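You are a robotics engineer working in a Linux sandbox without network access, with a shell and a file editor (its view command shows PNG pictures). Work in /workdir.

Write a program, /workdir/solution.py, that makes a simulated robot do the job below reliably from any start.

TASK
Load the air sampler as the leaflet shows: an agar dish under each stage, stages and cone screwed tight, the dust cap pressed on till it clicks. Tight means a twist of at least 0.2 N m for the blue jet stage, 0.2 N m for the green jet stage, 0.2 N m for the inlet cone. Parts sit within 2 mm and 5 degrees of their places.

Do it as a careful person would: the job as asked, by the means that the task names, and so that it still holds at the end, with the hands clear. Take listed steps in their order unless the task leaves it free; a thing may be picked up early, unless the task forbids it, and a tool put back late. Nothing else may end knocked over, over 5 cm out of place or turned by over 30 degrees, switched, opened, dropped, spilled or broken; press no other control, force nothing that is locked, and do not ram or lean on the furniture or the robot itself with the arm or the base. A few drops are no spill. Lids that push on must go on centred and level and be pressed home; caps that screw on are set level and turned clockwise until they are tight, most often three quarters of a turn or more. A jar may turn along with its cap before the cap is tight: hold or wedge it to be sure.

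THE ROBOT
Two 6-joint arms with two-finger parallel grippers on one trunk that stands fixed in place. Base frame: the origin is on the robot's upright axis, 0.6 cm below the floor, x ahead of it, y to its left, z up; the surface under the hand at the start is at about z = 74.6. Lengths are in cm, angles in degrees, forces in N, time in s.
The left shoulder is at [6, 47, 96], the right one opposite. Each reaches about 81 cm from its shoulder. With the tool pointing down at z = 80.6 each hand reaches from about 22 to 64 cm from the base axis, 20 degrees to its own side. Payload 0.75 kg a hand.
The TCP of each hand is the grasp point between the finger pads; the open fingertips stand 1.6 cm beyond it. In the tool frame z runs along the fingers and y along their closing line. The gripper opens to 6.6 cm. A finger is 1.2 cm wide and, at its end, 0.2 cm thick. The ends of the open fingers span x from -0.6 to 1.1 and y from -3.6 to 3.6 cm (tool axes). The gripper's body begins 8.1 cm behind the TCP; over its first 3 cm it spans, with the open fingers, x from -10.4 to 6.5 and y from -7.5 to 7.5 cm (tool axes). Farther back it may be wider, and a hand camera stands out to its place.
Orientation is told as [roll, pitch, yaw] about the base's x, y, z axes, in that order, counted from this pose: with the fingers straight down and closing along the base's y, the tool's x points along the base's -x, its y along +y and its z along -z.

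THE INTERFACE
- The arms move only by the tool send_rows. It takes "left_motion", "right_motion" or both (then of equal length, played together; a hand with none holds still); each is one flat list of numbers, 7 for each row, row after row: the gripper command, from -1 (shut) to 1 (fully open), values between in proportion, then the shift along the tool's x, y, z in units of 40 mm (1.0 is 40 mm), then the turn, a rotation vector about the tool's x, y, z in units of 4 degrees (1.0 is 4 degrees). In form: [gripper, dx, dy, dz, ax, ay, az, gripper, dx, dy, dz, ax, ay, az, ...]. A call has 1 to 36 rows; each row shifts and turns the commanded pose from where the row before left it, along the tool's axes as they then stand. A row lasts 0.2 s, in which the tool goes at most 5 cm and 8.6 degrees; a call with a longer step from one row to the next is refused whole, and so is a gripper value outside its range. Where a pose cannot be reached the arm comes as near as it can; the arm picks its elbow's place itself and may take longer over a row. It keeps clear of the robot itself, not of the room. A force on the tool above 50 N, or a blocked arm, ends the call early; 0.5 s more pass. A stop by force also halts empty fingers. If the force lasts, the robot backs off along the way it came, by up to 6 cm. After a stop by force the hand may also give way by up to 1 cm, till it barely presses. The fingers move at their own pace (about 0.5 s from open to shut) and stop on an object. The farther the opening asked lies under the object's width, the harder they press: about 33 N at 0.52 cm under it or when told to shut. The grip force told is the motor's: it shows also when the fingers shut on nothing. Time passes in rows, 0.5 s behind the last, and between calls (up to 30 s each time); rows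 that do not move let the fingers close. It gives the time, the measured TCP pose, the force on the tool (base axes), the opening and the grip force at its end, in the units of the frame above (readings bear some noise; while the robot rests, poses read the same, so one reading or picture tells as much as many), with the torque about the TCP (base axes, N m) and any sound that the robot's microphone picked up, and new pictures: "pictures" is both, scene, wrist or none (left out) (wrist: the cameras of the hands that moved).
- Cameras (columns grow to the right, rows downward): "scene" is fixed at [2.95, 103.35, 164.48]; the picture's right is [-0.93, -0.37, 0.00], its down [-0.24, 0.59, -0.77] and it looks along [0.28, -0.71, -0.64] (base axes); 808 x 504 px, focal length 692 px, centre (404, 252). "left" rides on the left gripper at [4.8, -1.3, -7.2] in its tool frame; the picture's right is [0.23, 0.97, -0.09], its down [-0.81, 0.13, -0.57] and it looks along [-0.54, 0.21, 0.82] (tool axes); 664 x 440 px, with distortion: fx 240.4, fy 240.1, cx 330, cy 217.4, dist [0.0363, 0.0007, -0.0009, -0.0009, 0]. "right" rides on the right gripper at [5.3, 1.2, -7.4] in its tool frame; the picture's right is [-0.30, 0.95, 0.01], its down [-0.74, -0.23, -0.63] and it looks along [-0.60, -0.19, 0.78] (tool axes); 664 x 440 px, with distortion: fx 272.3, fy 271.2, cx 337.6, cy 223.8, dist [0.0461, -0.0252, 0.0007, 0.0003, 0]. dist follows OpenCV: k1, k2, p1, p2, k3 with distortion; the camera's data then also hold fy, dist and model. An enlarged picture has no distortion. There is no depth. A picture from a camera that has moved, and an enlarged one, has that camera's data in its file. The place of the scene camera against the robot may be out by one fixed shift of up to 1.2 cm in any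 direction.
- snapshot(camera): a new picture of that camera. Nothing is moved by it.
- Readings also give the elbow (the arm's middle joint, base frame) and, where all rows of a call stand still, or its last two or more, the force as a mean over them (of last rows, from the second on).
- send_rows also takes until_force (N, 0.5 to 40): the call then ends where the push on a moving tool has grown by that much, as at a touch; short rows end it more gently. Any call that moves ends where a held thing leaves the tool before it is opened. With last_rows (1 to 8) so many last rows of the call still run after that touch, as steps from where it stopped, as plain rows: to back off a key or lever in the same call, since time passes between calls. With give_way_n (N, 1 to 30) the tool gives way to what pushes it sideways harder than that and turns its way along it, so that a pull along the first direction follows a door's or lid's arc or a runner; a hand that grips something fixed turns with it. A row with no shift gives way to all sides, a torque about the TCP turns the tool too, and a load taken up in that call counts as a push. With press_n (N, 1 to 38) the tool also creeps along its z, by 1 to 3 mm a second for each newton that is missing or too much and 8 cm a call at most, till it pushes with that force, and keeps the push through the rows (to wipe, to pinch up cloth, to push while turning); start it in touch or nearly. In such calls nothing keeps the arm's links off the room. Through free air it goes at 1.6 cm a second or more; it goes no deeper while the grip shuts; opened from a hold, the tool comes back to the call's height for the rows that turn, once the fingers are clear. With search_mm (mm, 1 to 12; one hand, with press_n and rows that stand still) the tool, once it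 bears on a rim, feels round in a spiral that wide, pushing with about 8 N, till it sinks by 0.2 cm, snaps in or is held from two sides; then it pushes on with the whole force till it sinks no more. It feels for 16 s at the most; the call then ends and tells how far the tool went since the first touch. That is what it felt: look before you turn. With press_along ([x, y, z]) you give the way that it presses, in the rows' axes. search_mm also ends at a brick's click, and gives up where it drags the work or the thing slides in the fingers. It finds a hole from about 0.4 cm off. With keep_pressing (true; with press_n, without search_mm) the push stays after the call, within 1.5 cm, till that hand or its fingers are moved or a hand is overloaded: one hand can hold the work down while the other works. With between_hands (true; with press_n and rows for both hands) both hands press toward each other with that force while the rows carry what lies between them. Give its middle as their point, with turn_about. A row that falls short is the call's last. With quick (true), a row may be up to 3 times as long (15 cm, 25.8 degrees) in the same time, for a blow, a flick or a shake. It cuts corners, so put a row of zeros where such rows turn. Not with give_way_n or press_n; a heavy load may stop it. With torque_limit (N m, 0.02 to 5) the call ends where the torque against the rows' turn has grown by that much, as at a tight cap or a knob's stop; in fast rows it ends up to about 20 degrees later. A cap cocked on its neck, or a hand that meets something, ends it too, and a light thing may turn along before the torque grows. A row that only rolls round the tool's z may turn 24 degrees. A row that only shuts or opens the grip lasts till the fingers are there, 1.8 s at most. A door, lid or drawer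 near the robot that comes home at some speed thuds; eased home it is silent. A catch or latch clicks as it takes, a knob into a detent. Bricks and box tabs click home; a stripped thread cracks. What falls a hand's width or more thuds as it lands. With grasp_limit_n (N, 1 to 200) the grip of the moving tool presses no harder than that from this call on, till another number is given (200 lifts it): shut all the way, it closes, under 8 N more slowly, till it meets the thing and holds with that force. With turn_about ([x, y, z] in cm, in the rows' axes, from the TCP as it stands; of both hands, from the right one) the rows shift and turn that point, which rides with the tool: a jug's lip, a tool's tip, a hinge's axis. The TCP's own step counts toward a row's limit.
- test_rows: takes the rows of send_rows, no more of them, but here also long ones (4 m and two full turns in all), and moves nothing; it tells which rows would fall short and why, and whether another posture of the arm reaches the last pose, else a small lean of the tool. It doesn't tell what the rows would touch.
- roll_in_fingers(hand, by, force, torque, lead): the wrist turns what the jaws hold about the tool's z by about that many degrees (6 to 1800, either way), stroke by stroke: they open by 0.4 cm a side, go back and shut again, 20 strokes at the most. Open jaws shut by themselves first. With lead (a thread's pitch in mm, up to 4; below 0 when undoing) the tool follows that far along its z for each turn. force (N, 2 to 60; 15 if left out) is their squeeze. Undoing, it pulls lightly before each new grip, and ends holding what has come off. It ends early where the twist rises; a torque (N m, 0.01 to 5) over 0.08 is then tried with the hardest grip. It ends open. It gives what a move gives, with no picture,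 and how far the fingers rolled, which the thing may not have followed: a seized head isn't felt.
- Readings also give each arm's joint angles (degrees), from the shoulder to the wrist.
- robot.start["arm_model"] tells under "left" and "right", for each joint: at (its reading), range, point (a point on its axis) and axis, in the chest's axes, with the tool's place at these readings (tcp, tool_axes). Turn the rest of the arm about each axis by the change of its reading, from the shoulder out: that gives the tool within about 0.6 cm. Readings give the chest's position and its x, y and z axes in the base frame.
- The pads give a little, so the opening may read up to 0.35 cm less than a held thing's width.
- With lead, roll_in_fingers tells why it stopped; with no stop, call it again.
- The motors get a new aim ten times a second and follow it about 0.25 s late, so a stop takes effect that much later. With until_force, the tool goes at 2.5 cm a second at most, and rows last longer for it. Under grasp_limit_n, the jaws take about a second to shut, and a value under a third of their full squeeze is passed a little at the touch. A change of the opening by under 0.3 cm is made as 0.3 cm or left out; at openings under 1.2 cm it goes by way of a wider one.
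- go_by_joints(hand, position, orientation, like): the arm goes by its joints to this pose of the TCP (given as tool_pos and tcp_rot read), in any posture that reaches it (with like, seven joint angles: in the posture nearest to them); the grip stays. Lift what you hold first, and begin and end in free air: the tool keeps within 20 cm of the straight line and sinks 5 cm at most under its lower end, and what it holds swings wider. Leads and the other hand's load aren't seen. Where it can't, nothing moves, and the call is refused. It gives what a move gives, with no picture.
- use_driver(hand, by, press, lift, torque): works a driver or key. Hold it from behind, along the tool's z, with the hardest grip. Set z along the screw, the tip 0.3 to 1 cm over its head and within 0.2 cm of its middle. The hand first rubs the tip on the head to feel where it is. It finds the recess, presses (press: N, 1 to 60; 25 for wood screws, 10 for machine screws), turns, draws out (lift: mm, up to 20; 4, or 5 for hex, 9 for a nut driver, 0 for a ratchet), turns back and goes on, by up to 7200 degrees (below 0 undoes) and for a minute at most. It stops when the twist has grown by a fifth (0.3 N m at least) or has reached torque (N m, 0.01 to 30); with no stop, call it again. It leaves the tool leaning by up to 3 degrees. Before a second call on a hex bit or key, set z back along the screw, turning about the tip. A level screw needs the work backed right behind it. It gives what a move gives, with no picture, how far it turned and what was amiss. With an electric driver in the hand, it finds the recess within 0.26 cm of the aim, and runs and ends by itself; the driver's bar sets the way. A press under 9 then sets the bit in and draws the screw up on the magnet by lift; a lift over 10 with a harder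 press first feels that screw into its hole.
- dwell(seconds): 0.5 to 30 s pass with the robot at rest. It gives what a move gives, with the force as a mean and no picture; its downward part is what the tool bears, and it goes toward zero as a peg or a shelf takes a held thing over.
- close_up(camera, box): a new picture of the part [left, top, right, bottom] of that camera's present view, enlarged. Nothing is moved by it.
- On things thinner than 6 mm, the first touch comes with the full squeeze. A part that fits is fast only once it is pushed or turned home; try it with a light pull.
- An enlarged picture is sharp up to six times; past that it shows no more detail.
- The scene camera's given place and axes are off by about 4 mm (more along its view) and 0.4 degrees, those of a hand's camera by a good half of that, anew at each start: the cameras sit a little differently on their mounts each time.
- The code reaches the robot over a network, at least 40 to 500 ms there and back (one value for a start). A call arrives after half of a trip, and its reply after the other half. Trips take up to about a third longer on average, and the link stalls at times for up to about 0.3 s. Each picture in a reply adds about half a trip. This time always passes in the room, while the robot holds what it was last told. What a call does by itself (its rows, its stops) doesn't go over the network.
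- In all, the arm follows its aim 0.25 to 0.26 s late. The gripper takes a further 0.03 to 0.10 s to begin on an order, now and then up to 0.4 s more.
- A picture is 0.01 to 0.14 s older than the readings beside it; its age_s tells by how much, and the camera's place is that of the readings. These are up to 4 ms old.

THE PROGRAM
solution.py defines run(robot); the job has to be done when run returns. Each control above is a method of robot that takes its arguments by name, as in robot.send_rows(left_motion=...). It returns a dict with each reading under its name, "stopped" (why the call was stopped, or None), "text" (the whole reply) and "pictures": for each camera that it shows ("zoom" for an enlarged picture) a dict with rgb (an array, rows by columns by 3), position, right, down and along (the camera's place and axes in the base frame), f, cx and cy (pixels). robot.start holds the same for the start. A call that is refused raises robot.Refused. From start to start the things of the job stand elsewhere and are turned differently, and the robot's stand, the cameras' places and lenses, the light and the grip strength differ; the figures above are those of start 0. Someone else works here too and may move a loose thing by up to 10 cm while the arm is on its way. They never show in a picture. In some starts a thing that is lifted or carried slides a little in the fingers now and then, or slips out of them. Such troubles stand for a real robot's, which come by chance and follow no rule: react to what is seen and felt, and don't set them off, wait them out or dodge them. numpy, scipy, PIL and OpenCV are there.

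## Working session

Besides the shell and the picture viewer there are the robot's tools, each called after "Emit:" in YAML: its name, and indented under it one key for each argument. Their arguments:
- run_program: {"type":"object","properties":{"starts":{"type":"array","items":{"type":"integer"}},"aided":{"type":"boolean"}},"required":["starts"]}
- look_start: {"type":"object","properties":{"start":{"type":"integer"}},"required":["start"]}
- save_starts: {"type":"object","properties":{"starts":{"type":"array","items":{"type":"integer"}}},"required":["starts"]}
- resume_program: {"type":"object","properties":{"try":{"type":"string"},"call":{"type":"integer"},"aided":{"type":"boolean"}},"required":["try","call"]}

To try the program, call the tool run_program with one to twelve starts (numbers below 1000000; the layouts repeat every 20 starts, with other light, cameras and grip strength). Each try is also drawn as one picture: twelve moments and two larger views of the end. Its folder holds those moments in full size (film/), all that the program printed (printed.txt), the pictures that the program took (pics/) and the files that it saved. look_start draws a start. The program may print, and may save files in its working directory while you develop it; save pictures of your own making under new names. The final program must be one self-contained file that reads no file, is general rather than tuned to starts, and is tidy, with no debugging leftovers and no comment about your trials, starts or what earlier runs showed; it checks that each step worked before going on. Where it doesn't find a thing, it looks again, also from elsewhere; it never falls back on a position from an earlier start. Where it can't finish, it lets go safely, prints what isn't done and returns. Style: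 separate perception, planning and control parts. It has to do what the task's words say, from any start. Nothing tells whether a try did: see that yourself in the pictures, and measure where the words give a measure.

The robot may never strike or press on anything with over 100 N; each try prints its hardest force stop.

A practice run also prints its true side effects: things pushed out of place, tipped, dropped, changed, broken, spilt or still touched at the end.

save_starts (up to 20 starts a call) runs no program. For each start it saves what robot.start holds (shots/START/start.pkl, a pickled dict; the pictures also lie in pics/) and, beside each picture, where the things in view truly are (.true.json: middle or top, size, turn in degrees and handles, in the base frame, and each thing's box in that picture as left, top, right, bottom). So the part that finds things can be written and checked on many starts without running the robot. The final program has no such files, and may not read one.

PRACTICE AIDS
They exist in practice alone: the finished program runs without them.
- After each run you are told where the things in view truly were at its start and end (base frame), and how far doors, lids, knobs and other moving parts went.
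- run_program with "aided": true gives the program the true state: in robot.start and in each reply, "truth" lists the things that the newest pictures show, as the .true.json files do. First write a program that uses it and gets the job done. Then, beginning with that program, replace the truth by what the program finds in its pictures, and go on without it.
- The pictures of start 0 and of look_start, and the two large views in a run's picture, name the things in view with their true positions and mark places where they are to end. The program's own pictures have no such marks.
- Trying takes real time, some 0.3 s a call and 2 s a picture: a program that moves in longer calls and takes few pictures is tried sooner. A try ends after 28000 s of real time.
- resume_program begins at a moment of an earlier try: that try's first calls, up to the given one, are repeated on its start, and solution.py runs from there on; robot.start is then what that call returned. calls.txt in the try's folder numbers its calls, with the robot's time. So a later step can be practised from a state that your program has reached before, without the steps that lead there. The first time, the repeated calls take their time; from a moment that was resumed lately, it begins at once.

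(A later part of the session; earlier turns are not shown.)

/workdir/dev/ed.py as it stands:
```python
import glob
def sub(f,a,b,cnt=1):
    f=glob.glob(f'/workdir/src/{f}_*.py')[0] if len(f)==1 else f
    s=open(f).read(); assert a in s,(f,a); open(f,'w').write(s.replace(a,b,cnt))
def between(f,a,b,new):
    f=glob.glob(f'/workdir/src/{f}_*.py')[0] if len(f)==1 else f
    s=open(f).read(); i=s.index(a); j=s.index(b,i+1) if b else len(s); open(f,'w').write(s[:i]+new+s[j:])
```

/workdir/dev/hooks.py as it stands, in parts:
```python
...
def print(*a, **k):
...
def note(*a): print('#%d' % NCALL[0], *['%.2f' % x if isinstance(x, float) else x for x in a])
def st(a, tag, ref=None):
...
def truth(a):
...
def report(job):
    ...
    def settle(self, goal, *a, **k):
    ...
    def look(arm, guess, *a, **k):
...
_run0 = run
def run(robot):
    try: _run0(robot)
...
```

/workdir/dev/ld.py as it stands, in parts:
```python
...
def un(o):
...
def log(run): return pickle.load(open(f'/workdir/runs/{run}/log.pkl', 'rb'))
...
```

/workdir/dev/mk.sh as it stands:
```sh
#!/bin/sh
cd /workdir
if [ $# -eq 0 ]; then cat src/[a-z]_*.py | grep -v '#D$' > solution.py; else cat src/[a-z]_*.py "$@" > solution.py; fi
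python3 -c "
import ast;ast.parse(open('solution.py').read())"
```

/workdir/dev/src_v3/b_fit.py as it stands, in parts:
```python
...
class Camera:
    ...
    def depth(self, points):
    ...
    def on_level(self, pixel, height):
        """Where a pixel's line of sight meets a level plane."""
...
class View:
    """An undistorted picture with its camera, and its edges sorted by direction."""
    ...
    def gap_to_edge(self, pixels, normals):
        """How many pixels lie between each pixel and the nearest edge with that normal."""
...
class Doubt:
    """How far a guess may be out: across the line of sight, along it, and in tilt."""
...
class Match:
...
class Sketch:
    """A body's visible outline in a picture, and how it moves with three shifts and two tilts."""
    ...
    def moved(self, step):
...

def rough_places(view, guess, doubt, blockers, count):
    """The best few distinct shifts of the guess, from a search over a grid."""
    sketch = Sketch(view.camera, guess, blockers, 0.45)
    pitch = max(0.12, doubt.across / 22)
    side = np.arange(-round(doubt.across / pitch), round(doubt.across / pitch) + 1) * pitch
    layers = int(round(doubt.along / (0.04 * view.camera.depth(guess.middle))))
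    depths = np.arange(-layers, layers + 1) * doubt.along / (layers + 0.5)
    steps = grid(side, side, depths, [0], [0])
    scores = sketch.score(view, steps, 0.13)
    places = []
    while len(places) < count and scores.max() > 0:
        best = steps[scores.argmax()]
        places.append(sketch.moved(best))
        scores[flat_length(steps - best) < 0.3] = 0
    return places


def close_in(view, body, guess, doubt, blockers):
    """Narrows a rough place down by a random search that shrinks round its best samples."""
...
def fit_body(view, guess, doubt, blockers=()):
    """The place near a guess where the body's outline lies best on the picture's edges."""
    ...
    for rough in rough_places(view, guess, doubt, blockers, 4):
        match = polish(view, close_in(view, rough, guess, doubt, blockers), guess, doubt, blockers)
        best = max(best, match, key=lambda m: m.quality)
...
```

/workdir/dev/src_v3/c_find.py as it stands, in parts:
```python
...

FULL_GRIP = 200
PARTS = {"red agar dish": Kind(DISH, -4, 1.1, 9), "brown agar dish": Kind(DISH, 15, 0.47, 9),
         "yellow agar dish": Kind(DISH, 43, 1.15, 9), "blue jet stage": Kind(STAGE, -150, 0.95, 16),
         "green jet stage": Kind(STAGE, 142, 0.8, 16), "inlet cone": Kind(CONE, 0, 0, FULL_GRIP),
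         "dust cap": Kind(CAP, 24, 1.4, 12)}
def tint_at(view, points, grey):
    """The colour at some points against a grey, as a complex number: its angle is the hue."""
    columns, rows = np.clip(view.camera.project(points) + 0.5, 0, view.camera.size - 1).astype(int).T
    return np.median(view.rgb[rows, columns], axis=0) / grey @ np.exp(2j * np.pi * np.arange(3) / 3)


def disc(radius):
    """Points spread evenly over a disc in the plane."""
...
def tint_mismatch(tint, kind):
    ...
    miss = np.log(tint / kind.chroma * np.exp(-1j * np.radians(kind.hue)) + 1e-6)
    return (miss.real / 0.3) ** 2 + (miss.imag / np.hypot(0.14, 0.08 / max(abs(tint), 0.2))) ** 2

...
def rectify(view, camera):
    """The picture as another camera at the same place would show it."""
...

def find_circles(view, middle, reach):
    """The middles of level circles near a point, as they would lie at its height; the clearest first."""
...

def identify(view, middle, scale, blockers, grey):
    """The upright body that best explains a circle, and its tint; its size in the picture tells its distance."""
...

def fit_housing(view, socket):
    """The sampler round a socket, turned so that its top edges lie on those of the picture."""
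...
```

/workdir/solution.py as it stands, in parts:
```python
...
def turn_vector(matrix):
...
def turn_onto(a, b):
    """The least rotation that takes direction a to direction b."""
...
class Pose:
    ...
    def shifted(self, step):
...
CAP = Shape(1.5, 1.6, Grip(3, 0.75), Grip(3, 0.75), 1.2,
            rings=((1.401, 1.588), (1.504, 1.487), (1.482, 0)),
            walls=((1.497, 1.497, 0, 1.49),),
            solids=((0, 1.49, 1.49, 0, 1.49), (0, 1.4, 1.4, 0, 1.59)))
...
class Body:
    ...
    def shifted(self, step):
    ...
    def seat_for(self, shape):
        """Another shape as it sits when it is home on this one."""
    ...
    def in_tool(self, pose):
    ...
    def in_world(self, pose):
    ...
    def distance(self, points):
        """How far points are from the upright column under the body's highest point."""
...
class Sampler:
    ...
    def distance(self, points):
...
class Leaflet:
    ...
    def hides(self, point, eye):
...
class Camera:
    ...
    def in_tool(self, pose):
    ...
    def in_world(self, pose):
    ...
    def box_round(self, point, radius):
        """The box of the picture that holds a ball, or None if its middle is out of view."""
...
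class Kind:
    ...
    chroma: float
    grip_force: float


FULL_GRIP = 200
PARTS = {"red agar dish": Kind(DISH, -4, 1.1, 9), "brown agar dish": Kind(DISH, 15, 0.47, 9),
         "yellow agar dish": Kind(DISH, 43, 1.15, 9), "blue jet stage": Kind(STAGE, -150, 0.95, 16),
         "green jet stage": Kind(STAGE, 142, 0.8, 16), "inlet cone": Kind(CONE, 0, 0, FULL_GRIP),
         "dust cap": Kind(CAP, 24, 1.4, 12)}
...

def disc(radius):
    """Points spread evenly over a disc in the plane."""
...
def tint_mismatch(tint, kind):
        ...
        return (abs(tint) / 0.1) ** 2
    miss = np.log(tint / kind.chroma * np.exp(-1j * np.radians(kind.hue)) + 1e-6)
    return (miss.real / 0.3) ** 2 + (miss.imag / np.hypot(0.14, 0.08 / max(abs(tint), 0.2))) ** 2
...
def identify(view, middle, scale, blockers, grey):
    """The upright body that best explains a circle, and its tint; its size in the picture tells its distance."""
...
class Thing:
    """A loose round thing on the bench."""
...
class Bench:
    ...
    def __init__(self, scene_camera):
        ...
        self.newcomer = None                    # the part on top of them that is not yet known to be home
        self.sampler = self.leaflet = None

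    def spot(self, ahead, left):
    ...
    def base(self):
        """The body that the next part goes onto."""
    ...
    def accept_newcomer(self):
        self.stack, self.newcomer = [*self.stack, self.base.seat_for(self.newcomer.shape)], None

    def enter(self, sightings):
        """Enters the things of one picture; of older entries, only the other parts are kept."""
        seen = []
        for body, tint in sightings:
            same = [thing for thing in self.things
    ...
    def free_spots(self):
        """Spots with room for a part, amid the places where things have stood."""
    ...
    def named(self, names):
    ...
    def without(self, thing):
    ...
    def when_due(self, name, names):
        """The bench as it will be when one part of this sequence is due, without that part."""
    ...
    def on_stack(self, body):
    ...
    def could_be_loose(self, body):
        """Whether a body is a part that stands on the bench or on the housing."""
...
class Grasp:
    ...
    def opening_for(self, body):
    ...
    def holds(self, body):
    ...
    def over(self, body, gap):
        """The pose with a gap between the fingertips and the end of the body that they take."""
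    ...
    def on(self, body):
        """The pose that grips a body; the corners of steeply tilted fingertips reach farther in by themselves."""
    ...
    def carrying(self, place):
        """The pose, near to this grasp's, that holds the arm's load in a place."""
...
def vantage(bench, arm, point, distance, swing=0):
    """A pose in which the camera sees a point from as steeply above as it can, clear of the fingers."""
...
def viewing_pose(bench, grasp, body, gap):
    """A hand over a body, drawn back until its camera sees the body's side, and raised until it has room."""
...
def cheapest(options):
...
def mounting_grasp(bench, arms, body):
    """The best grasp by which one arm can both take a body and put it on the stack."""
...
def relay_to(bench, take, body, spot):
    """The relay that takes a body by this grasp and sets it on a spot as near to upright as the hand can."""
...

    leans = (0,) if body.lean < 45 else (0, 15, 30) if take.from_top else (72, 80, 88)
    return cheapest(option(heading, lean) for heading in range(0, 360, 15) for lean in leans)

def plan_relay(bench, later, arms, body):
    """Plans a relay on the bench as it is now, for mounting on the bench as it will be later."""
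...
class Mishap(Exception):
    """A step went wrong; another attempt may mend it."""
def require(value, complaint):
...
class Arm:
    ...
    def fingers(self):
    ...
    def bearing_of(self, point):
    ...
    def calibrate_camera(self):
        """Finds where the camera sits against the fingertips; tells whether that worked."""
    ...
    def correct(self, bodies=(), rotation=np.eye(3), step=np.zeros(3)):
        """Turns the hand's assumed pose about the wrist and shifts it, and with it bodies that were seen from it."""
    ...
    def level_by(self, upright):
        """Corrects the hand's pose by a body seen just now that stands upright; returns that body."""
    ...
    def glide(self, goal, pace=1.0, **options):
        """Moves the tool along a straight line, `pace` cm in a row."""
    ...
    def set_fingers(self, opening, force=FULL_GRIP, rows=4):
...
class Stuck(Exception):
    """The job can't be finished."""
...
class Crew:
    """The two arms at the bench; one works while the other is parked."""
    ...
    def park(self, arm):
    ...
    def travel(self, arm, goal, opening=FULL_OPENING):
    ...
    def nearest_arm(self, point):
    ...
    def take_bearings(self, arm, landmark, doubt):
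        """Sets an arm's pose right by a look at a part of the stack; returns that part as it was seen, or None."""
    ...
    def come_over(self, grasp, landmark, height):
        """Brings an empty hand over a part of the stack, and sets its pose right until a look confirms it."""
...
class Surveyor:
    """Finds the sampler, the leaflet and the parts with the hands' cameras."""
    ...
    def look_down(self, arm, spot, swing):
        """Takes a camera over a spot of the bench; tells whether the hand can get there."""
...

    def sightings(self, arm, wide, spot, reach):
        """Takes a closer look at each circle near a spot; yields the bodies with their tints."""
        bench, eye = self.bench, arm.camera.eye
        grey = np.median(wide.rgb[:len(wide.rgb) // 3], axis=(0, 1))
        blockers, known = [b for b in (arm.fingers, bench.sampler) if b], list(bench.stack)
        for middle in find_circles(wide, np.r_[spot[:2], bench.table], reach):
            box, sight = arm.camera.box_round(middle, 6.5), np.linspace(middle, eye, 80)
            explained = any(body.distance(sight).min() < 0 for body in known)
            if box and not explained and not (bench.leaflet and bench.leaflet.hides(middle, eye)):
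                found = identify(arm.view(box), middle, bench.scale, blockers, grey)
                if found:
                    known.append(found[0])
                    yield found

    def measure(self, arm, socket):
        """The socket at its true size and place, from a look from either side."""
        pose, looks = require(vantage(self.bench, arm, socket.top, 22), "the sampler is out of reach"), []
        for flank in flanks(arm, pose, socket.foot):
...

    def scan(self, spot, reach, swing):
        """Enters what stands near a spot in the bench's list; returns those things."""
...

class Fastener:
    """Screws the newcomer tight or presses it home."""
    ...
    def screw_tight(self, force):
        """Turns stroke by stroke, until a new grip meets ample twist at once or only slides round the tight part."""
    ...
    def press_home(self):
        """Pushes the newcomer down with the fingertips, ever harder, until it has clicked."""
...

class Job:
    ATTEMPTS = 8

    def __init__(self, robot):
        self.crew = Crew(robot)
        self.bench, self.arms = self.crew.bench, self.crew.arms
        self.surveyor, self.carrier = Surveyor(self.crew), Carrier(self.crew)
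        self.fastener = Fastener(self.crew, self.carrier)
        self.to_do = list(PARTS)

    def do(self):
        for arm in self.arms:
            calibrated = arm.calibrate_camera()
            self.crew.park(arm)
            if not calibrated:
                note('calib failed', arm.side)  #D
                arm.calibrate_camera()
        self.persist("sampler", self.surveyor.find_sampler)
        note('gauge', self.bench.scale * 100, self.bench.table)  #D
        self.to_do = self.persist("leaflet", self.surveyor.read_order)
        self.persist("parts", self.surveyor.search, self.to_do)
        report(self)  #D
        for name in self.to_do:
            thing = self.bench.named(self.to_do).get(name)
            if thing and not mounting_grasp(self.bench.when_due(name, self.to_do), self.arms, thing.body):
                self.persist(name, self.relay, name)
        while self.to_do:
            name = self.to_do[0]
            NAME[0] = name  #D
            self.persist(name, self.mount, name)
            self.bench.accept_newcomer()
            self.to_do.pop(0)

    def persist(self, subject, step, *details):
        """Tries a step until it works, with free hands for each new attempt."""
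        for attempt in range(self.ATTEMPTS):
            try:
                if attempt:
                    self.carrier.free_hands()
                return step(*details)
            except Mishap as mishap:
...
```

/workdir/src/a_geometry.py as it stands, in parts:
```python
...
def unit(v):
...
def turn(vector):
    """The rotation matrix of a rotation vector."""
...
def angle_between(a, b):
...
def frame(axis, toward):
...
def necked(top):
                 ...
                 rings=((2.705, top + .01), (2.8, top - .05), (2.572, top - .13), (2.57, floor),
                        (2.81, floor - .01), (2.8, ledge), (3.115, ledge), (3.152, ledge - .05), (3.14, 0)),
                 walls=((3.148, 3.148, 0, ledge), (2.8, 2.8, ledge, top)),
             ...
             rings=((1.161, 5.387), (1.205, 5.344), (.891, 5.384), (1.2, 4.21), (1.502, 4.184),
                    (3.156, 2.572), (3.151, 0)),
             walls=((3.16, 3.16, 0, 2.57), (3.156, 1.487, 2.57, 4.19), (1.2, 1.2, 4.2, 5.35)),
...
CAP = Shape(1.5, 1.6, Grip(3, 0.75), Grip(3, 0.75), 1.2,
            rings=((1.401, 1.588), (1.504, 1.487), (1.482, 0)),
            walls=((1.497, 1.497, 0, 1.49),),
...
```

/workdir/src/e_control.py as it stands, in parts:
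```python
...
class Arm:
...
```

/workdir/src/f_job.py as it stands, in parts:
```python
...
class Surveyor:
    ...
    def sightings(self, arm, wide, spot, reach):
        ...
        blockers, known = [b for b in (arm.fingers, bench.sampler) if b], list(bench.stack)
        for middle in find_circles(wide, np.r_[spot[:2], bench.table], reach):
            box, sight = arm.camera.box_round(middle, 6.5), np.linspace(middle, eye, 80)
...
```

View /workdir/view/show.png

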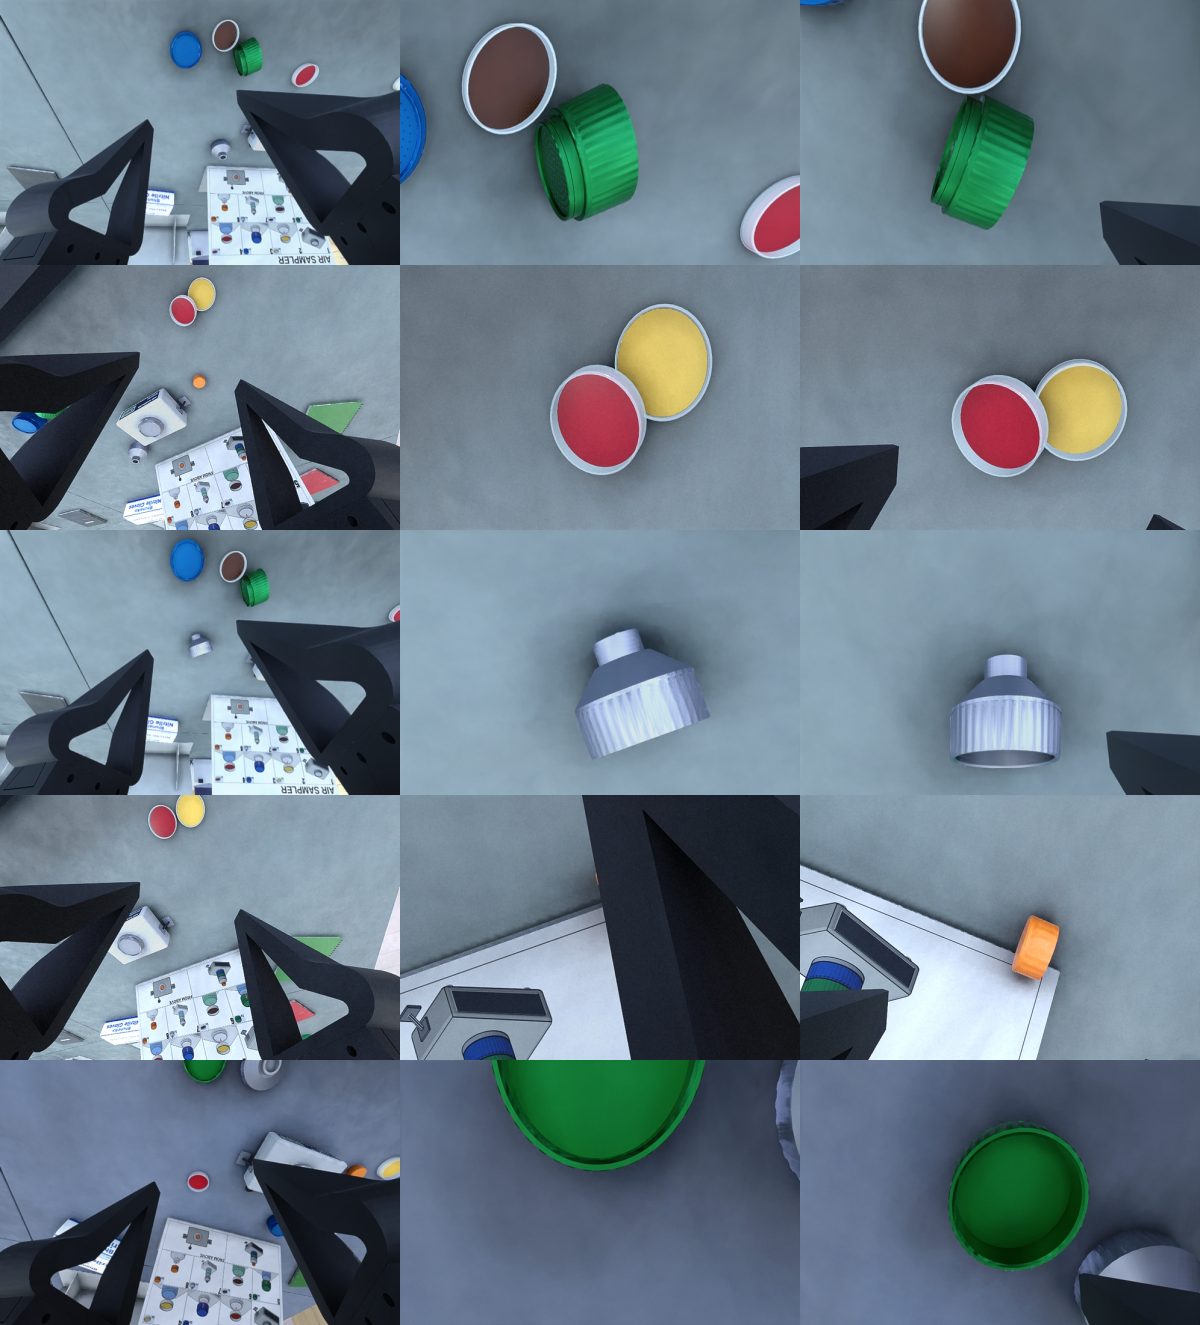

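```bash
cd /workdir && python3 - <<'E'
exec(open('/workdir/dev/ed.py').read())
sub('a',"(3.152, ledge - .05), (3.14, 0)),","(3.152, ledge - .05), (3.14, 0),\n                        (2.87, 0)),")
sub('a',"(3.156, 2.572), (3.151, 0)),","(3.156, 2.572), (3.151, 0), (2.87, 0)),")
sub('a',"(1.504, 1.487), (1.482, 0)),","(1.504, 1.487), (1.482, 0), (1.22, 0)),")
between('b','def rough_places','def close_in','''def rough_places(view, guess, doubt, blockers, count):
    """The best few distinct shifts of the guess, from a search over a grid."""
    sketch = Sketch(view.camera, guess, blockers, 0.45)
    pitch = max(0.12, doubt.across / 22)
    side = np.arange(-round(doubt.across / pitch), round(doubt.across / pitch) + 1) * pitch
    layers = int(round(doubt.along / (0.04 * view.camera.depth(guess.middle))))
    depths = np.arange(-layers, layers + 1) * doubt.along / (layers + 0.5)
    steps = grid(side, side, depths, [0], [0])
    scores = sketch.score(view, steps, 0.13)
    places = []
    while len(places) < count and scores.max() > 0:
        best = steps[scores.argmax()]
        places.append(Match(sketch.moved(best), scores.max()))
        scores[flat_length(steps - best) < 0.3] = 0
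    return places


''')
sub('b',"close_in(view, rough, guess, doubt, blockers)","close_in(view, rough.body, guess, doubt, blockers)")
between('c','def find_circles','def identify','''class Overhead:
    """The edges near a point as they would lie at its height, seen from straight above."""
    DENSITY, BORDER = 7, 40     # pixels for each cm, and round the part that is searched

    def __init__(self, view, middle, reach):
        self.level, self.side = middle[2], int(2 * reach * self.DENSITY)
        eye = self.DENSITY * (view.camera.eye - middle)
        size = np.full(2, self.side + 2 * self.BORDER)
        self.view = rectify(view, Camera(view.camera.eye, np.diag([1.0, -1, -1]), np.full(2, eye[2]),
                                         size / 2 + eye[:2] * [1, -1], size))

    def window(self, image, step=(0, 0)):
        left, top = self.BORDER + np.round(step).astype(int)
        return image[top:top + self.side, left:left + self.side]

    def peaks(self, score, least):
        """The points at a score's highest peaks; the highest first."""
        points = []
        while score.max() > least and len(points) < 14:
            pixel = cv2.minMaxLoc(score)[3]
            points.append(self.view.camera.on_level(np.array(pixel) + self.BORDER, self.level))
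            cv2.circle(score, pixel, int(3.2 * self.DENSITY), 0, -1)
        return points

    def circles(self):
        """The middles of level circles."""
        n, nearness = View.DIRECTIONS, 1 / (1 + (self.view.gaps / 1.3) ** 2)
        spokes = [turn(180 * k / n * Z)[:2, 0] for k in range(2 * n)]
        scores = [np.mean([self.window(nearness[k % n], radius * spoke) for k, spoke in enumerate(spokes)], axis=0)
                  for radius in np.arange(6, self.BORDER - 2, 0.7)]
        return self.peaks(np.max(scores, axis=0), 0.62)

    def lumps(self, kind, grey):
        """The middles of patches of a part's size that have its colour, or edges of all directions."""
        width = int(2.4 * kind.shape.radius * self.DENSITY)
        patch = cv2.getStructuringElement(cv2.MORPH_ELLIPSE, (width, width)).astype(np.float32)
        edges = [cv2.filter2D(np.float32(gaps == 0), -1, patch / width) for gaps in self.view.gaps]
        coloured = np.float32(kind.chroma > 0) * (tint_mismatch(self.view.rgb / grey @ HUES, kind) < 8)
        score = np.tanh(3 * np.array(edges)).mean(0) + 2 * cv2.filter2D(coloured, -1, patch / patch.sum())
        return self.peaks(cv2.GaussianBlur(self.window(score), (0, 0), 4), 0.6)


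''')
sub('c','''FULL_GRIP = 200
''','''FULL_GRIP = 200
HUES = np.exp(2j * np.pi * np.arange(3) / 3)    # of red, green and blue
''')
sub('c',"/ grey @ np.exp(2j * np.pi * np.arange(3) / 3)\n","/ grey @ HUES\n")
sub('c',"0.08 / max(abs(tint), 0.2)","0.08 / np.maximum(abs(tint), 0.2)")
sub('c','''def fit_housing''','''def identify_fallen(view, guess, kind, blockers, grey):
    """A part near a guess, however it lies, or None."""
    doubt, rough = Doubt(2.2, 7, 16), []
    for lean, count in ((0, 1), (20, 6), (42, 10), (66, 12), (90, 15), (123, 12), (155, 6), (180, 1)):
        for heading in np.linspace(0, 360, count, endpoint=False):
            rough += rough_places(view, guess.pointed(turn(heading * Z) @ turn(lean * Y) @ Z), doubt, blockers, 2)
    rough = [match for match in rough if not any(blocker.contains(match.body.middle) for blocker in blockers)]
    rough.sort(key=lambda match: -match.quality)
    matches = [fit_body(view, match.body, Doubt(0.3, 2, 16), blockers) for match in rough[:12]]
    MM[:] = matches  #D
    matches = [match for match in matches if match.quality > 0.7 and could_be(view, match.body, kind, grey)]
    return max(matches, key=lambda match: match.quality).body if matches else None


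def could_be(view, body, kind, grey):
    """Whether a body has a part's colour; a dish shows its colour only from above."""
    sight = unit(view.camera.eye - body.middle)
    if body.shape is DISH and angle_between(sight, body.axis) > 60:
        return True
    tint = tint_at(view, body.middle + disc(0.4 * body.radius) @ frame(sight, X)[:2], grey)
    return tint_mismatch(tint, kind) < 12


MM = []  #D
def fit_housing''')
sub('f',"find_circles(wide, np.r_[spot[:2], bench.table], reach)","Overhead(wide, np.r_[spot[:2], bench.table], reach).circles()")
E
cat > dev/t_fall.py <<'E'
exec(open('/workdir/dev/ld.py').read())
ims=[]
for run in ('025_start200','025_start202','025_start219'):
    L=log(run); V={e[1]:e for e in L if e[0]=='view'}
    B=[e for e in L if e[0]=='bench'][0]; table,scale=B[4],B[5]; sampler=un(B[2])
    for e in L:
        if e[0]!='drop': continue
        n=e[1]; ns=[k for k in V if n<=k<=n+9][:3]; c=np.array(e[4]['centre']); kind=PARTS[e[2]]
        wide=View(un(V[n][2]),un(V[n][3])); grey=np.median(wide.rgb[:len(wide.rgb) // 3], axis=(0, 1))
        t0=time.time()
        P=Overhead(wide,np.r_[e[3][:2],table+1.5],24).lumps(kind,grey)
        d=[flat_length(p-c) for p in P]
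        print(run[-3:],e[2][:6],e[4]['tilt'],'lumps',len(P),'rank',int(np.argmin(d)),'%.1f'%min(d),end=' | ')
        for k in ns[1:]:
            v=View(un(V[k][2]),un(V[k][3])); m=P[np.argmin(d)] if min(d)<5 and k==ns[1] else c
            g=Body(kind.shape,m-kind.shape.height/2*Z,Z,scale)
            b=identify_fallen(v,g,kind,[un(V[k][4]),sampler],grey)
            ms=sorted(MM,key=lambda m:-m.quality); alt=[m for m in ms if angle_between(m.body.axis,ms[0].body.axis)>15]
            print('%.0f q%.2f'%(ms[0].body.lean,ms[0].quality), 'alt %.0f q%.2f'%(alt[0].body.lean,alt[0].quality) if alt else '', 'dz %.1f'%(b.levels[0]-table) if b else None, end=' | ')
        print('%.0fs'%(time.time()-t0))
E
python3 dev/t_fall.py
```

```text
202 yellow 0 lumps 14 rank 0 1.1 | 173 q1.00 alt 1 q0.95 dz -0.1 | 179 q1.00 alt 155 q0.99 dz 0.2 | 7s
202 blue j 0 lumps 14 rank 0 1.7 | 165 q0.96 alt 1 q0.94 dz -4.5 | 167 q0.97 alt 1 q0.93 dz -3.1 | 19s
202 brown  0 lumps 14 rank 10 10.9 | 179 q1.00 alt 156 q0.99 dz 0.4 | 179 q0.99 alt 153 q0.98 dz 0.2 | 7s
202 green  90 lumps 14 rank 0 1.5 | 89 q0.86 alt 109 q0.48 dz -0.1 | 89 q0.79 alt 95 q0.49 dz 0.0 | 23s
202 red ag 18 lumps 14 rank 0 1.0 | 164 q0.98 alt 162 q0.97 dz 0.4 | 158 q0.98 alt 163 q0.98 dz -0.4 | 7s
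202 inlet  125 lumps 14 rank 2 1.9 | 125 q0.86 alt 98 q0.50 dz 0.3 | 124 q0.78 alt 91 q0.50 dz -0.2 | 13s
202 dust c 90 lumps 14 rank 4 22.6 | 84 q0.71 alt 136 q0.45 None | 90 q0.76 alt 86 q0.74 dz -0.4 | 4s
219 yellow 0 lumps 14 rank 0 1.5 | 179 q0.99 alt 0 q0.98 dz 0.2 | 163 q1.00 alt 161 q0.99 dz -0.3 | 7s
219 green  180 lumps 14 rank 0 0.5 | 22 q0.87 alt 163 q0.82 dz -0.3 | 178 q0.92 alt 156 q0.90 dz 0.0 | 19s
219 brown  0 lumps 14 rank 0 1.2 | 159 q0.98 alt 1 q0.95 dz -1.2 | 160 q0.98 alt 178 q0.95 dz 0.9 | 8s
```

```bash
cd /workdir && python3 - <<'E'
exec(open('/workdir/dev/ed.py').read())
between('c','def identify_fallen','MM = []','''def has_colour(view, body, kind, grey):
    """Whether a body has a part's colour; a dish is grey from every side but above."""
    sight = unit(view.camera.eye - body.middle)
    tint = tint_at(view, body.middle + disc(0.4 * body.radius) @ frame(sight, X)[:2], grey)
    if body.shape is CONE or body.shape is DISH and angle_between(sight, body.axis) > 70:
        return abs(tint) < 0.25
    return tint_mismatch(tint, kind) < 12


def edges_explained(view, body, blockers):
    """How much of the picture's edges a body accounts for, less how much of its outline lies on none."""
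    sketch = Sketch(view.camera, body, blockers, 0.05)
    on_edge = view.gap_to_edge(sketch.pixels, sketch.normals) < 1.5
    hits, misses = (len(np.unique(sketch.pixels[mask] // 4, axis=0)) for mask in (on_edge, ~on_edge))
    return hits - 0.5 * misses


def identify_fallen(view, guess, kind, blockers, grey):
    """A part near a guess, however it lies, or None."""
    doubt, rough = Doubt(2.2, 7, 16), []
    for lean, count in ((0, 1), (180, 1), (20, 6), (42, 10), (66, 12), (90, 15), (123, 12), (155, 6)):
        for heading in np.linspace(0, 360, count, endpoint=False):
            rough += rough_places(view, guess.pointed(turn(heading * Z) @ turn(lean * Y) @ Z), doubt, blockers, 2)
    rough = [match for match in rough if not any(blocker.contains(match.body.middle) for blocker in blockers)
             and has_colour(view, match.body, kind, grey)]
    likely = rough[:4] + sorted(rough[4:], key=lambda match: match.quality)[-14:]
    matches = [fit_body(view, match.body, Doubt(0.3, 2, 14), blockers) for match in likely]
    MM[:] = [(edges_explained(view, m.body, blockers), m) for m in matches]  #D
    return max((match.body for match in matches if match.quality > 0.68),
               key=lambda body: edges_explained(view, body, blockers), default=None)


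''')
sub('/workdir/dev/t_fall.py',"ms=sorted(MM,key=lambda m:-m.quality); alt=[m for m in ms if angle_between(m.body.axis,ms[0].body.axis)>15]","ms=sorted(MM,key=lambda m:-m[0]); alt=[m for m in ms if angle_between(m[1].body.axis,ms[0][1].body.axis)>10]; f=lambda m:'%.0f q%.2f e%d'%(m[0][1].body.lean,m[0][1].quality,m[0][0]) if m else ''")
between('/workdir/dev/t_fall.py',"print('%.0f q%.2f'","'dz %.1f'","print(f(ms),'alt',f(alt),")
E
python3 dev/t_fall.py
```

```text
202 yellow 0 lumps 14 rank 0 1.1 | 5 q0.90 e344 alt 13 q0.87 e321 dz 0.8 | 1 q0.99 e367 alt 23 q0.93 e327 dz 0.2 | 9s
202 blue j 0 lumps 14 rank 0 1.7 | 1 q0.92 e780 alt 168 q0.96 e367 dz 0.2 | 1 q0.92 e626 alt 13 q0.77 e382 dz 0.2 | 24s
202 brown  0 lumps 14 rank 10 10.9 | 1 q0.98 e345 alt 19 q0.90 e275 dz 0.4 | 1 q0.97 e334 alt 26 q0.90 e281 dz 0.2 | 9s
202 green  90 lumps 14 rank 0 1.5 | 89 q0.86 e465 alt 102 q0.42 e123 dz -0.1 | 89 q0.79 e399 alt 101 q0.45 e103 dz 0.0 | 29s
202 red ag 18 lumps 14 rank 0 1.0 | 17 q0.96 e364 alt 34 q0.76 e237 dz 0.3 | 17 q0.92 e327 alt 42 q0.70 e217 dz 0.3 | 10s
202 inlet  125 lumps 14 rank 2 1.9 | 125 q0.86 e270 alt 96 q0.45 e88 dz 0.3 | 124 q0.77 e250 alt 175 q0.45 e84 dz -0.2 | 17s
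202 dust c 90 lumps 14 rank 4 22.6 |  alt  None | 90 q0.76 e110 alt 90 q0.72 e96 dz -0.4 | 5s
219 yellow 0 lumps 14 rank 0 1.5 | 1 q0.97 e407 alt 35 q0.83 e330 dz 0.2 | 0 q0.97 e382 alt 20 q0.90 e338 dz 0.4 | 9s
219 green  180 lumps 14 rank 0 0.5 | 22 q0.86 e375 alt 34 q0.67 e198 dz -0.3 | 178 q0.90 e415 alt 5 q0.65 e385 dz 0.0 | 23s
219 brown  0 lumps 14 rank 0 1.2 | 1 q0.95 e392 alt 32 q0.82 e307 dz 1.8 | 0 q0.90 e336 alt 18 q0.87 e320 dz 1.7 | 10s
```

```bash
cd /workdir && python3 - <<'E'
exec(open('/workdir/dev/ed.py').read())
sub('c','''    grip_force: float

''','''    grip_force: float

    @property
    def tint(self):
        return self.chroma * np.exp(1j * np.radians(self.hue))

''')
sub('c',"np.log(tint / kind.chroma * np.exp(-1j * np.radians(kind.hue)) + 1e-6)","np.log(tint / kind.tint + 1e-6)")
sub('c','''def disc(radius)''','''def bench_grey(view):
    """The colour of the bench top, from the part of a wide picture that is clear of the fingers."""
    return np.median(view.rgb[:len(view.rgb) // 3], axis=(0, 1))


def disc(radius)''')
sub('d',"leans = (0,) if body.lean < 45 else","leans = (0,) if np.linalg.norm(take.lean) < 45 else")
sub('d','''        self.sampler = self.leaflet = None
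''','''        self.shaken = False                     # whether something may have fallen on the top of the stack
        self.sampler = self.leaflet = None
''')
sub('d','''self.base.seat_for(self.newcomer.shape)], None
''','''self.base.seat_for(self.newcomer.shape)], None
        self.shaken = False

    def doubt_top(self):
        self.stack, self.newcomer = self.stack[:-1], self.stack[-1]
''')
sub('d','''def plan_relay(''','''def plan_set_down(bench, grasp):
    """The way to be rid of a load, on a free spot nearby."""
    load, spots = grasp.arm.load.in_world(grasp.arm.pose), bench.free_spots()
    drawback = flat_length(spots - load.foot) / 6 - np.minimum(bench.distance(spots + Z), 9)
    return cheapest(relay_to(bench, grasp, load, spot) for spot in spots[np.argsort(drawback)][:15])


def plan_relay(''')
between('f','    def sightings(','    def measure(','''    def sightings(self, arm, wide, spot, reach):
        """Takes a closer look at each circle near a spot; yields the bodies with their tints."""
        bench = self.bench
        blockers, known = [b for b in (arm.fingers, bench.sampler) if b], list(bench.stack)
        for middle in Overhead(wide, np.r_[spot[:2], bench.table], reach).circles():
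            box = arm.camera.box_round(middle, 6.5)
            if box and not self.is_hidden(arm, middle, known):
                found = identify(arm.view(box), middle, bench.scale, blockers, bench_grey(wide))
                if found:
                    known.append(found[0])
                    yield found

    def is_hidden(self, arm, point, bodies):
        sight, leaflet = np.linspace(point, arm.camera.eye, 80), self.bench.leaflet
        return any(body.distance(sight).min() < 0 for body in bodies) or leaflet and leaflet.hides(point, sight[-1])

''')
between('f','    def scan(','class Fastener','''    def near_stack(self, spot):
        return flat_length(spot - self.bench.base.foot) < 20

    def scan(self, spot, reach, swing):
        """Enters what stands near a spot in the bench's list; returns those things."""
        arm, bench = self.crew.nearest_arm(spot), self.bench
        if not self.look_down(arm, spot, swing):
            return []
        levelled = self.near_stack(spot) and self.crew.take_bearings(arm, bench.tower, Doubt(4, 3, 5))
        seen = list(self.sightings(arm, arm.view(), spot, reach))
        bodies = [body for body, _ in seen]
        if bodies and not levelled:
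            bodies = arm.correct(bodies, turn_onto(np.median([body.axis for body in bodies], axis=0), Z))
        return bench.enter([(replace(body, axis=Z), tint) for body, (_, tint) in zip(bodies, seen)
                            if bench.could_be_loose(body)])

    def search(self, names, first_spots=()):
        """Looks from one place after another until all these parts are known."""
        for swing, spot in itertools.product(self.SWINGS, (*first_spots, *self.spots)):
            if len(self.bench.named(names)) == len(names):
                return
            self.scan(spot, 24, swing)
        raise Stuck(f"not found: {', '.join(name for name in names if name not in self.bench.named(names))}")

    def make_out(self, arm, kind, point, grey):
        """A part near a point, however it lies, or None."""
        bench, box = self.bench, arm.camera.box_round(point, 6.5)
        guess = Body(kind.shape, point - kind.shape.height / 2 * Z, Z, bench.scale)
        return box and identify_fallen(arm.view(box), guess, kind, [arm.fingers, bench.sampler, *bench.stack], grey)

    def glimpse(self, arm, kind, spot, wide):
        """Looks for a fallen part on the stack and in each lump near a spot; returns its body or None."""
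        bench, grey = self.bench, bench_grey(wide)
        known = [thing.body for thing in bench.things if not thing.fallen]
        points = [bench.stack[-1].top + kind.shape.height / 3 * Z] * int(self.near_stack(spot))
        for middle in Overhead(wide, np.r_[spot[:2], bench.table + 1], 24).lumps(kind, grey):
            sight = np.linspace(arm.camera.eye, middle, 80)
            if not self.is_hidden(arm, middle, known) and not arm.fingers.contains(sight).any():
                gaps = np.minimum(bench.sampler.distance(sight), bench.stack[-1].distance(sight))
                points.append(next(iter(sight[gaps < 1]), middle))
        return next(filter(None, (self.make_out(arm, kind, point, grey) for point in points[:6])), None)

    def hunt(self, thing, kind):
        """Finds a fallen part anew; looks from either side of it have to agree on how it lies."""
        bench, fall = self.bench, thing.body.middle
        for swing, spot in (*itertools.product(self.SWINGS, [fall]), *itertools.product(self.SWINGS[:2], self.spots)):
            arm = self.crew.nearest_arm(spot)
            wide = self.look_down(arm, spot, swing) and arm.view()
            looks = [wide and self.glimpse(arm, kind, spot, wide)]
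            for side in (6, -6):
                pose = all(looks) and vantage(bench, arm, looks[0].middle + side * turn(swing * Z) @ Y, 28, swing)
                if pose:
                    thing.body = looks[-1]
                    self.crew.travel(arm, pose)
                    looks.append(self.make_out(arm, kind, thing.body.middle, bench_grey(wide)))
            note('HUNT', [(b.middle, round(b.lean)) for b in looks if b])  #D
            for first, second in itertools.combinations(filter(None, reversed(looks)), 2):
                if angle_between(first.axis, second.axis) < 8:
                    thing.fallen = first.lean > 9 or bench.on_stack(first)
                    thing.body = first if thing.fallen else first.pointed(Z)
                    return thing
        raise Stuck("a fallen part was not found again")

    def locate(self, name, names):
        """Looks afresh at one of these parts and at what stands round it."""
        spots = []
        for swing in 2 * self.SWINGS:
            self.search(names, spots)
            stale = self.bench.named(names)[name]
            if stale.fallen:
                return self.hunt(stale, PARTS[name])
            spots = [stale.body.foot]
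            seen = self.scan(spots[0], 15, swing)
            self.bench.things = self.bench.without(stale).things
            thing = self.bench.named(names).get(name)
            if thing in seen:
                return thing
        raise Mishap("it is not where it was seen")


class Carrier:
    """Takes single parts and puts them on the stack or on the bench."""

    def __init__(self, crew):
        self.crew, self.bench = crew, crew.bench
        self.kind = self.grasp = None       # of the part in hand
        self.station = None                 # a grasp at the stack, and its arm's linkage as set right there

    def close_on(self, grasp, body, force):
        """Brings the open fingers from just beyond a body's end round it and shuts them; returns the body."""
        arm = grasp.arm
        arm.settle(grasp.over(body, 0.8), 0.3, 0.3)
        body = require(look(arm, body, Doubt(0.9, 0.8, 3), [self.bench.sampler]), "the part is not under the hand")
        arm.settle(grasp.over(body, 0.4), 0.08, 0.2)
        arm.glide(grasp.on(body), 0.3, nudge=True)
        arm.settle(grasp.on(body), 0.12, 0.1, tries=4)
        require(np.linalg.norm(arm.pose.pos - grasp.on(body).pos) < 0.45, "the fingers do not get round the part")
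        arm.set_fingers(0, force, rows=8)
        require(grasp.holds(body), "the fingers missed the part")
        return body

    def check_load(self):
        """Sees how the load lies in the fingers; returns it as it stands in the room."""
        arm = self.grasp.arm
        guess = arm.load.in_world(arm.pose)
        seen = look(arm, guess, Doubt(0.8, 0.8, 8)) or look(arm, guess, Doubt(1.5, 1.5, 25), least=0.5)
        arm.load = require(self.grasp.holds(guess) and seen, "the part is not in the fingers").in_tool(arm.pose)
        return seen

    def lift(self, grasp, body, thing=None):
        """Grips and lifts a loose thing or the newcomer."""
        arm, self.grasp = grasp.arm, grasp
        arm.load = self.close_on(grasp, body, self.kind.grip_force).in_tool(arm.pose)
        self.crew.link.snaps = 0
        self.bench.things, self.bench.newcomer = self.bench.without(thing).things, None
        arm.glide(arm.pose.shifted(2.5 * Z), 0.6)
        self.check_load()

    def take(self, grasp, thing):
        arm, body, bench = grasp.arm, thing.body, self.bench
        self.crew.travel(arm, viewing_pose(bench, grasp, body, 4.5), grasp.opening_for(body))
        seen = require(look(arm, body, Doubt(3, 2, 10 if thing.fallen else 5), [bench.sampler]), "the part has moved")
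        thing.body = seen if thing.fallen else arm.level_by(seen)
        grasp = replace(grasp, lean=turn_vector(turn_onto(body.axis, thing.body.axis) @ turn(grasp.lean)))
        goal = grasp.over(thing.body, 0.8)
        arm.glide(goal.shifted(max((arm.pose.pos - goal.pos)[2] - 1, 0) * Z))
        self.lift(grasp, thing.body, thing)

    def let_go(self, arm, opening):
        arm.set_fingers(opening)
        arm.load = None
        arm.glide(arm.pose.shifted(2 * Z), 0.6, free=False)

    def leave_at(self, body, fallen):
        """Enters the part that was in hand where it should now be looked for."""
        self.bench.things.append(Thing(body, self.kind.tint, fallen))
        self.bench.shaken |= fallen

    def set_down(self, relay):
        """Lowers the load until it is borne, and lets go of it."""
        grasp, place, arm = relay.put, relay.place, relay.put.arm
        self.crew.travel(arm, grasp.carrying(place.shifted(2.5 * Z)))
        with contextlib.suppress(Mishap):
            self.check_load()
        for height in np.arange(1.2, -2.5, -0.4):
            arm.glide(grasp.carrying(place.shifted(height * Z)), 0.3, free=height > 1, nudge=True)
            st(arm, 'down', place.foot + height * Z)  #D
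            if arm.load.in_world(arm.pose).foot[2] > place.foot[2] + height + 0.45:
                break
        self.leave_at(place, fallen=np.linalg.norm(relay.take.lean) > 45)
        self.let_go(arm, grasp.opening_for(place))

    def at_stack(self, grasp):
        return replace(grasp, heading=grasp.arm.bearing_of(self.bench.base.foot))

    def holding_at(self, foot):
        """The pose at the stack that holds the load upright with its foot at a point."""
        return self.at_stack(self.grasp).carrying(replace(self.grasp.arm.load, foot=foot, axis=Z))

    def bring(self, grasp, thing):
        """Takes a part and holds it over the stack, where the empty hand has taken its bearings before."""
        arm, bench = grasp.arm, self.bench
        self.crew.come_over(self.at_stack(grasp), bench.tower, 3.5)
        self.station = self.at_stack(grasp), arm.linkage
        self.take(grasp, thing)
        self.grasp, arm.linkage = self.station
        self.crew.travel(arm, self.holding_at(bench.stack[-1].top + 2.3 * Z))

    def line_up(self, offset):
        """Brings the load from over the stack to just over the rim that it goes onto."""
        arm, bench, rim = self.grasp.arm, self.bench, self.bench.base.top
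        seen = look(arm, bench.tower, Doubt(0.7, 0.5, 1), [self.check_load()], 0.5)
        if seen:
            arm.correct(step=rim - seen.top)
        note('direct', seen and seen.top - rim)  #D
        if bench.stack[-1].shape is DISH:
            arm.settle(self.holding_at(bench.stack[-1].top + 0.4 * Z), 0.12, 0.25)
        arm.settle(self.holding_at(rim + offset + 0.28 * Z), 0.04, 0.14, tries=12)
        st(arm, 'above', rim)  #D

    def lower(self):
        """Lowers the load straight down to its seat; tells whether it got there without catching on the rim."""
        arm = self.grasp.arm
        start, foot, sink = arm.pose, arm.load.in_world(arm.pose).foot, arm.load.shape.sink
        for depth in np.linspace(0, sink, 2 + int(sink)) + 0.1:
            level = self.bench.base.top[2] - depth
            arm.glide(start.shifted((level - foot[2]) * Z), 0.2, free=False, nudge=True)
            load = self.check_load()
            st(arm, 'lower', self.bench.base.top)  #D
            if load.foot[2] > level + 0.68 or load.lean > 3:
                return False
        return True

    def put_on_stack(self):
        """Puts the load from over the stack onto its seat; where it catches, allows for its drift next time."""
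        arm, bench, offset = self.grasp.arm, self.bench, np.zeros(3)
        for _ in range(5):
            self.line_up(offset)
            if self.lower():
                bench.newcomer = bench.base.seat_for(arm.load.shape)
                return self.let_go(arm, self.grasp.opening_for(arm.load))
            print('CAUGHT')  #D
            offset = offset - 0.6 * (arm.load.in_world(arm.pose).foot - bench.base.top) * [1, 1, 0]
            arm.glide(arm.pose.shifted(1.5 * Z), 0.4, free=False)
            arm.glide(self.holding_at(bench.stack[-1].top + 2.3 * Z), 0.6)
        raise Mishap("it does not go on")

    def sits_true(self):
        """Looks at the newcomer; tells whether it is level, centred and down on its seat or thread."""
        (grasp, linkage), bench = self.station, self.bench
        grasp.arm.linkage, seat = linkage, bench.base.seat_for(bench.newcomer.shape)
        for height, doubt in ((2.2, Doubt(0.6, 0.8, 5)), (4, Doubt(2.4, 1.5, 15))):
            self.crew.travel(grasp.arm, viewing_pose(bench, grasp, seat, height + 2.5 * bench.shaken))
            body = look(grasp.arm, seat, doubt)
            if body and body.foot[2] > seat.foot[2] - 1.2 and body.lean < 9:
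                bench.newcomer = body
                note('inspect', bench.shortfall, np.degrees(body.axis[:2])); truth(grasp.arm)  #D
                return np.linalg.norm(bench.shortfall) < 0.6 and body.lean < 2.2
        bench.newcomer = None
        self.leave_at(seat.shifted(2.5 * Z), fallen=True)
        raise Mishap("it is not on its seat")

    def reseat(self):
        self.lift(self.station[0], self.bench.newcomer)
        self.put_on_stack()

    def free_hands(self):
        """Puts down what is still held, notes where a lost part may be, and lifts the open hands."""
        bench = self.bench
        for arm in set(self.crew.arms) - self.crew.parked:
            load = arm.load and arm.load.in_world(arm.pose)
            if load and self.grasp.holds(load):
                self.set_down(require(plan_set_down(bench, self.grasp), "there is no room to put it down"))
                continue
            if load and self.station and flat_length(load.foot - bench.base.foot) < 1.5:
                bench.newcomer, bench.shaken = load, True
            elif load:
                self.leave_at(load, fallen=True)
            self.let_go(arm, arm.opening + 1.3)


''')
between('f','class Job:','def run(','''class Job:
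    ATTEMPTS = 8        # at one step
    STEPS = 40          # at the most; a part takes two if all goes well

    def __init__(self, robot):
        self.crew = Crew(robot)
        self.bench, self.arms = self.crew.bench, self.crew.arms
        self.surveyor, self.carrier = Surveyor(self.crew), Carrier(self.crew)
        self.fastener = Fastener(self.crew, self.carrier)
        self.order = list(PARTS)

    @property
    def to_do(self):
        return self.order[len(self.bench.stack[1:]):]

    def do(self):
        for arm in self.arms:
            calibrated = arm.calibrate_camera()
            self.crew.park(arm)
            if not calibrated:
                note('calib failed', arm.side)  #D
                arm.calibrate_camera()
        self.persist("sampler", self.surveyor.find_sampler)
        note('gauge', self.bench.scale * 100, self.bench.table)  #D
        self.order = self.persist("leaflet", self.surveyor.read_order)
        self.persist("parts", self.surveyor.search, self.order)
        report(self)  #D
        for name in self.order:
            self.persist(name, self.make_ready, name)
        for _ in range(self.STEPS):
            if self.to_do:
                self.persist(self.to_do[0], self.advance, self.to_do[0])

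    def persist(self, subject, step, *details):
        """Tries a step until it works, with free hands for each new attempt."""
        for attempt in range(self.ATTEMPTS):
            try:
                if attempt:
                    self.carrier.free_hands()
                return step(*details)
            except Mishap as mishap:
                print(f"{subject}: {mishap}")
        raise Stuck(f"trouble with the {subject}")

    def make_ready(self, name):
        """Moves a part aside if no hand could take it beside the stack as that will be when the part is due."""
        thing = self.bench.named(self.to_do).get(name)
        if thing and (thing.fallen or not mounting_grasp(self.bench.when_due(name, self.to_do), self.arms, thing.body)):
            self.carrier.kind = PARTS[name]
            self.relay(name, self.surveyor.locate(name, self.to_do))

    def relay(self, name, thing):
        """Moves a part to where a hand can take it for mounting."""
        relay = plan_relay(self.bench.without(thing), self.bench.when_due(name, self.to_do), self.arms, thing.body)
        require(relay, "there is no room to take it")
        note('RELAY', name, relay.take.arm.side, relay.take.tilt, relay.take.heading, relay.place.foot, relay.place.lean, relay.cost)  #D
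        self.carrier.take(relay.take, thing)
        self.carrier.set_down(relay)

    def advance(self, name):
        """Takes the part that is due a step farther."""
        self.carrier.kind = PARTS[name]
        NAME[0] = name  #D
        if self.bench.newcomer:
            self.fasten(PARTS[name])
        else:
            self.fetch(name)

    def fetch(self, name):
        bench, thing = self.bench, self.surveyor.locate(name, self.to_do)
        grasp = mounting_grasp(bench.without(thing), self.arms, thing.body)
        if not grasp:
            self.relay(name, thing)
        elif bench.shaken and bench.stack[-1].shape is DISH:
            bench.doubt_top()
        else:
            note('MOUNT', name, grasp.arm.side, grasp.tilt, grasp.heading, grasp.cost)  #D
            self.carrier.bring(grasp, thing)
            self.carrier.put_on_stack()

    def fasten(self, kind):
        if not self.carrier.sits_true():
            print('RESEAT')  #D
            self.carrier.reseat()
            require(self.carrier.sits_true(), "it does not sit true")
        if kind.shape is CAP:
            self.fastener.press_home()
        elif kind.shape is not DISH:
            self.fastener.screw_tight(kind.grip_force)
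        self.bench.accept_newcomer()

    def clear_hands(self):
        self.carrier.free_hands()
        for arm in self.arms:
            self.crew.park(arm)


''')
E
sh dev/mk.sh dev/hooks.py; wc -l solution.py
```

```text
2099 solution.py
```

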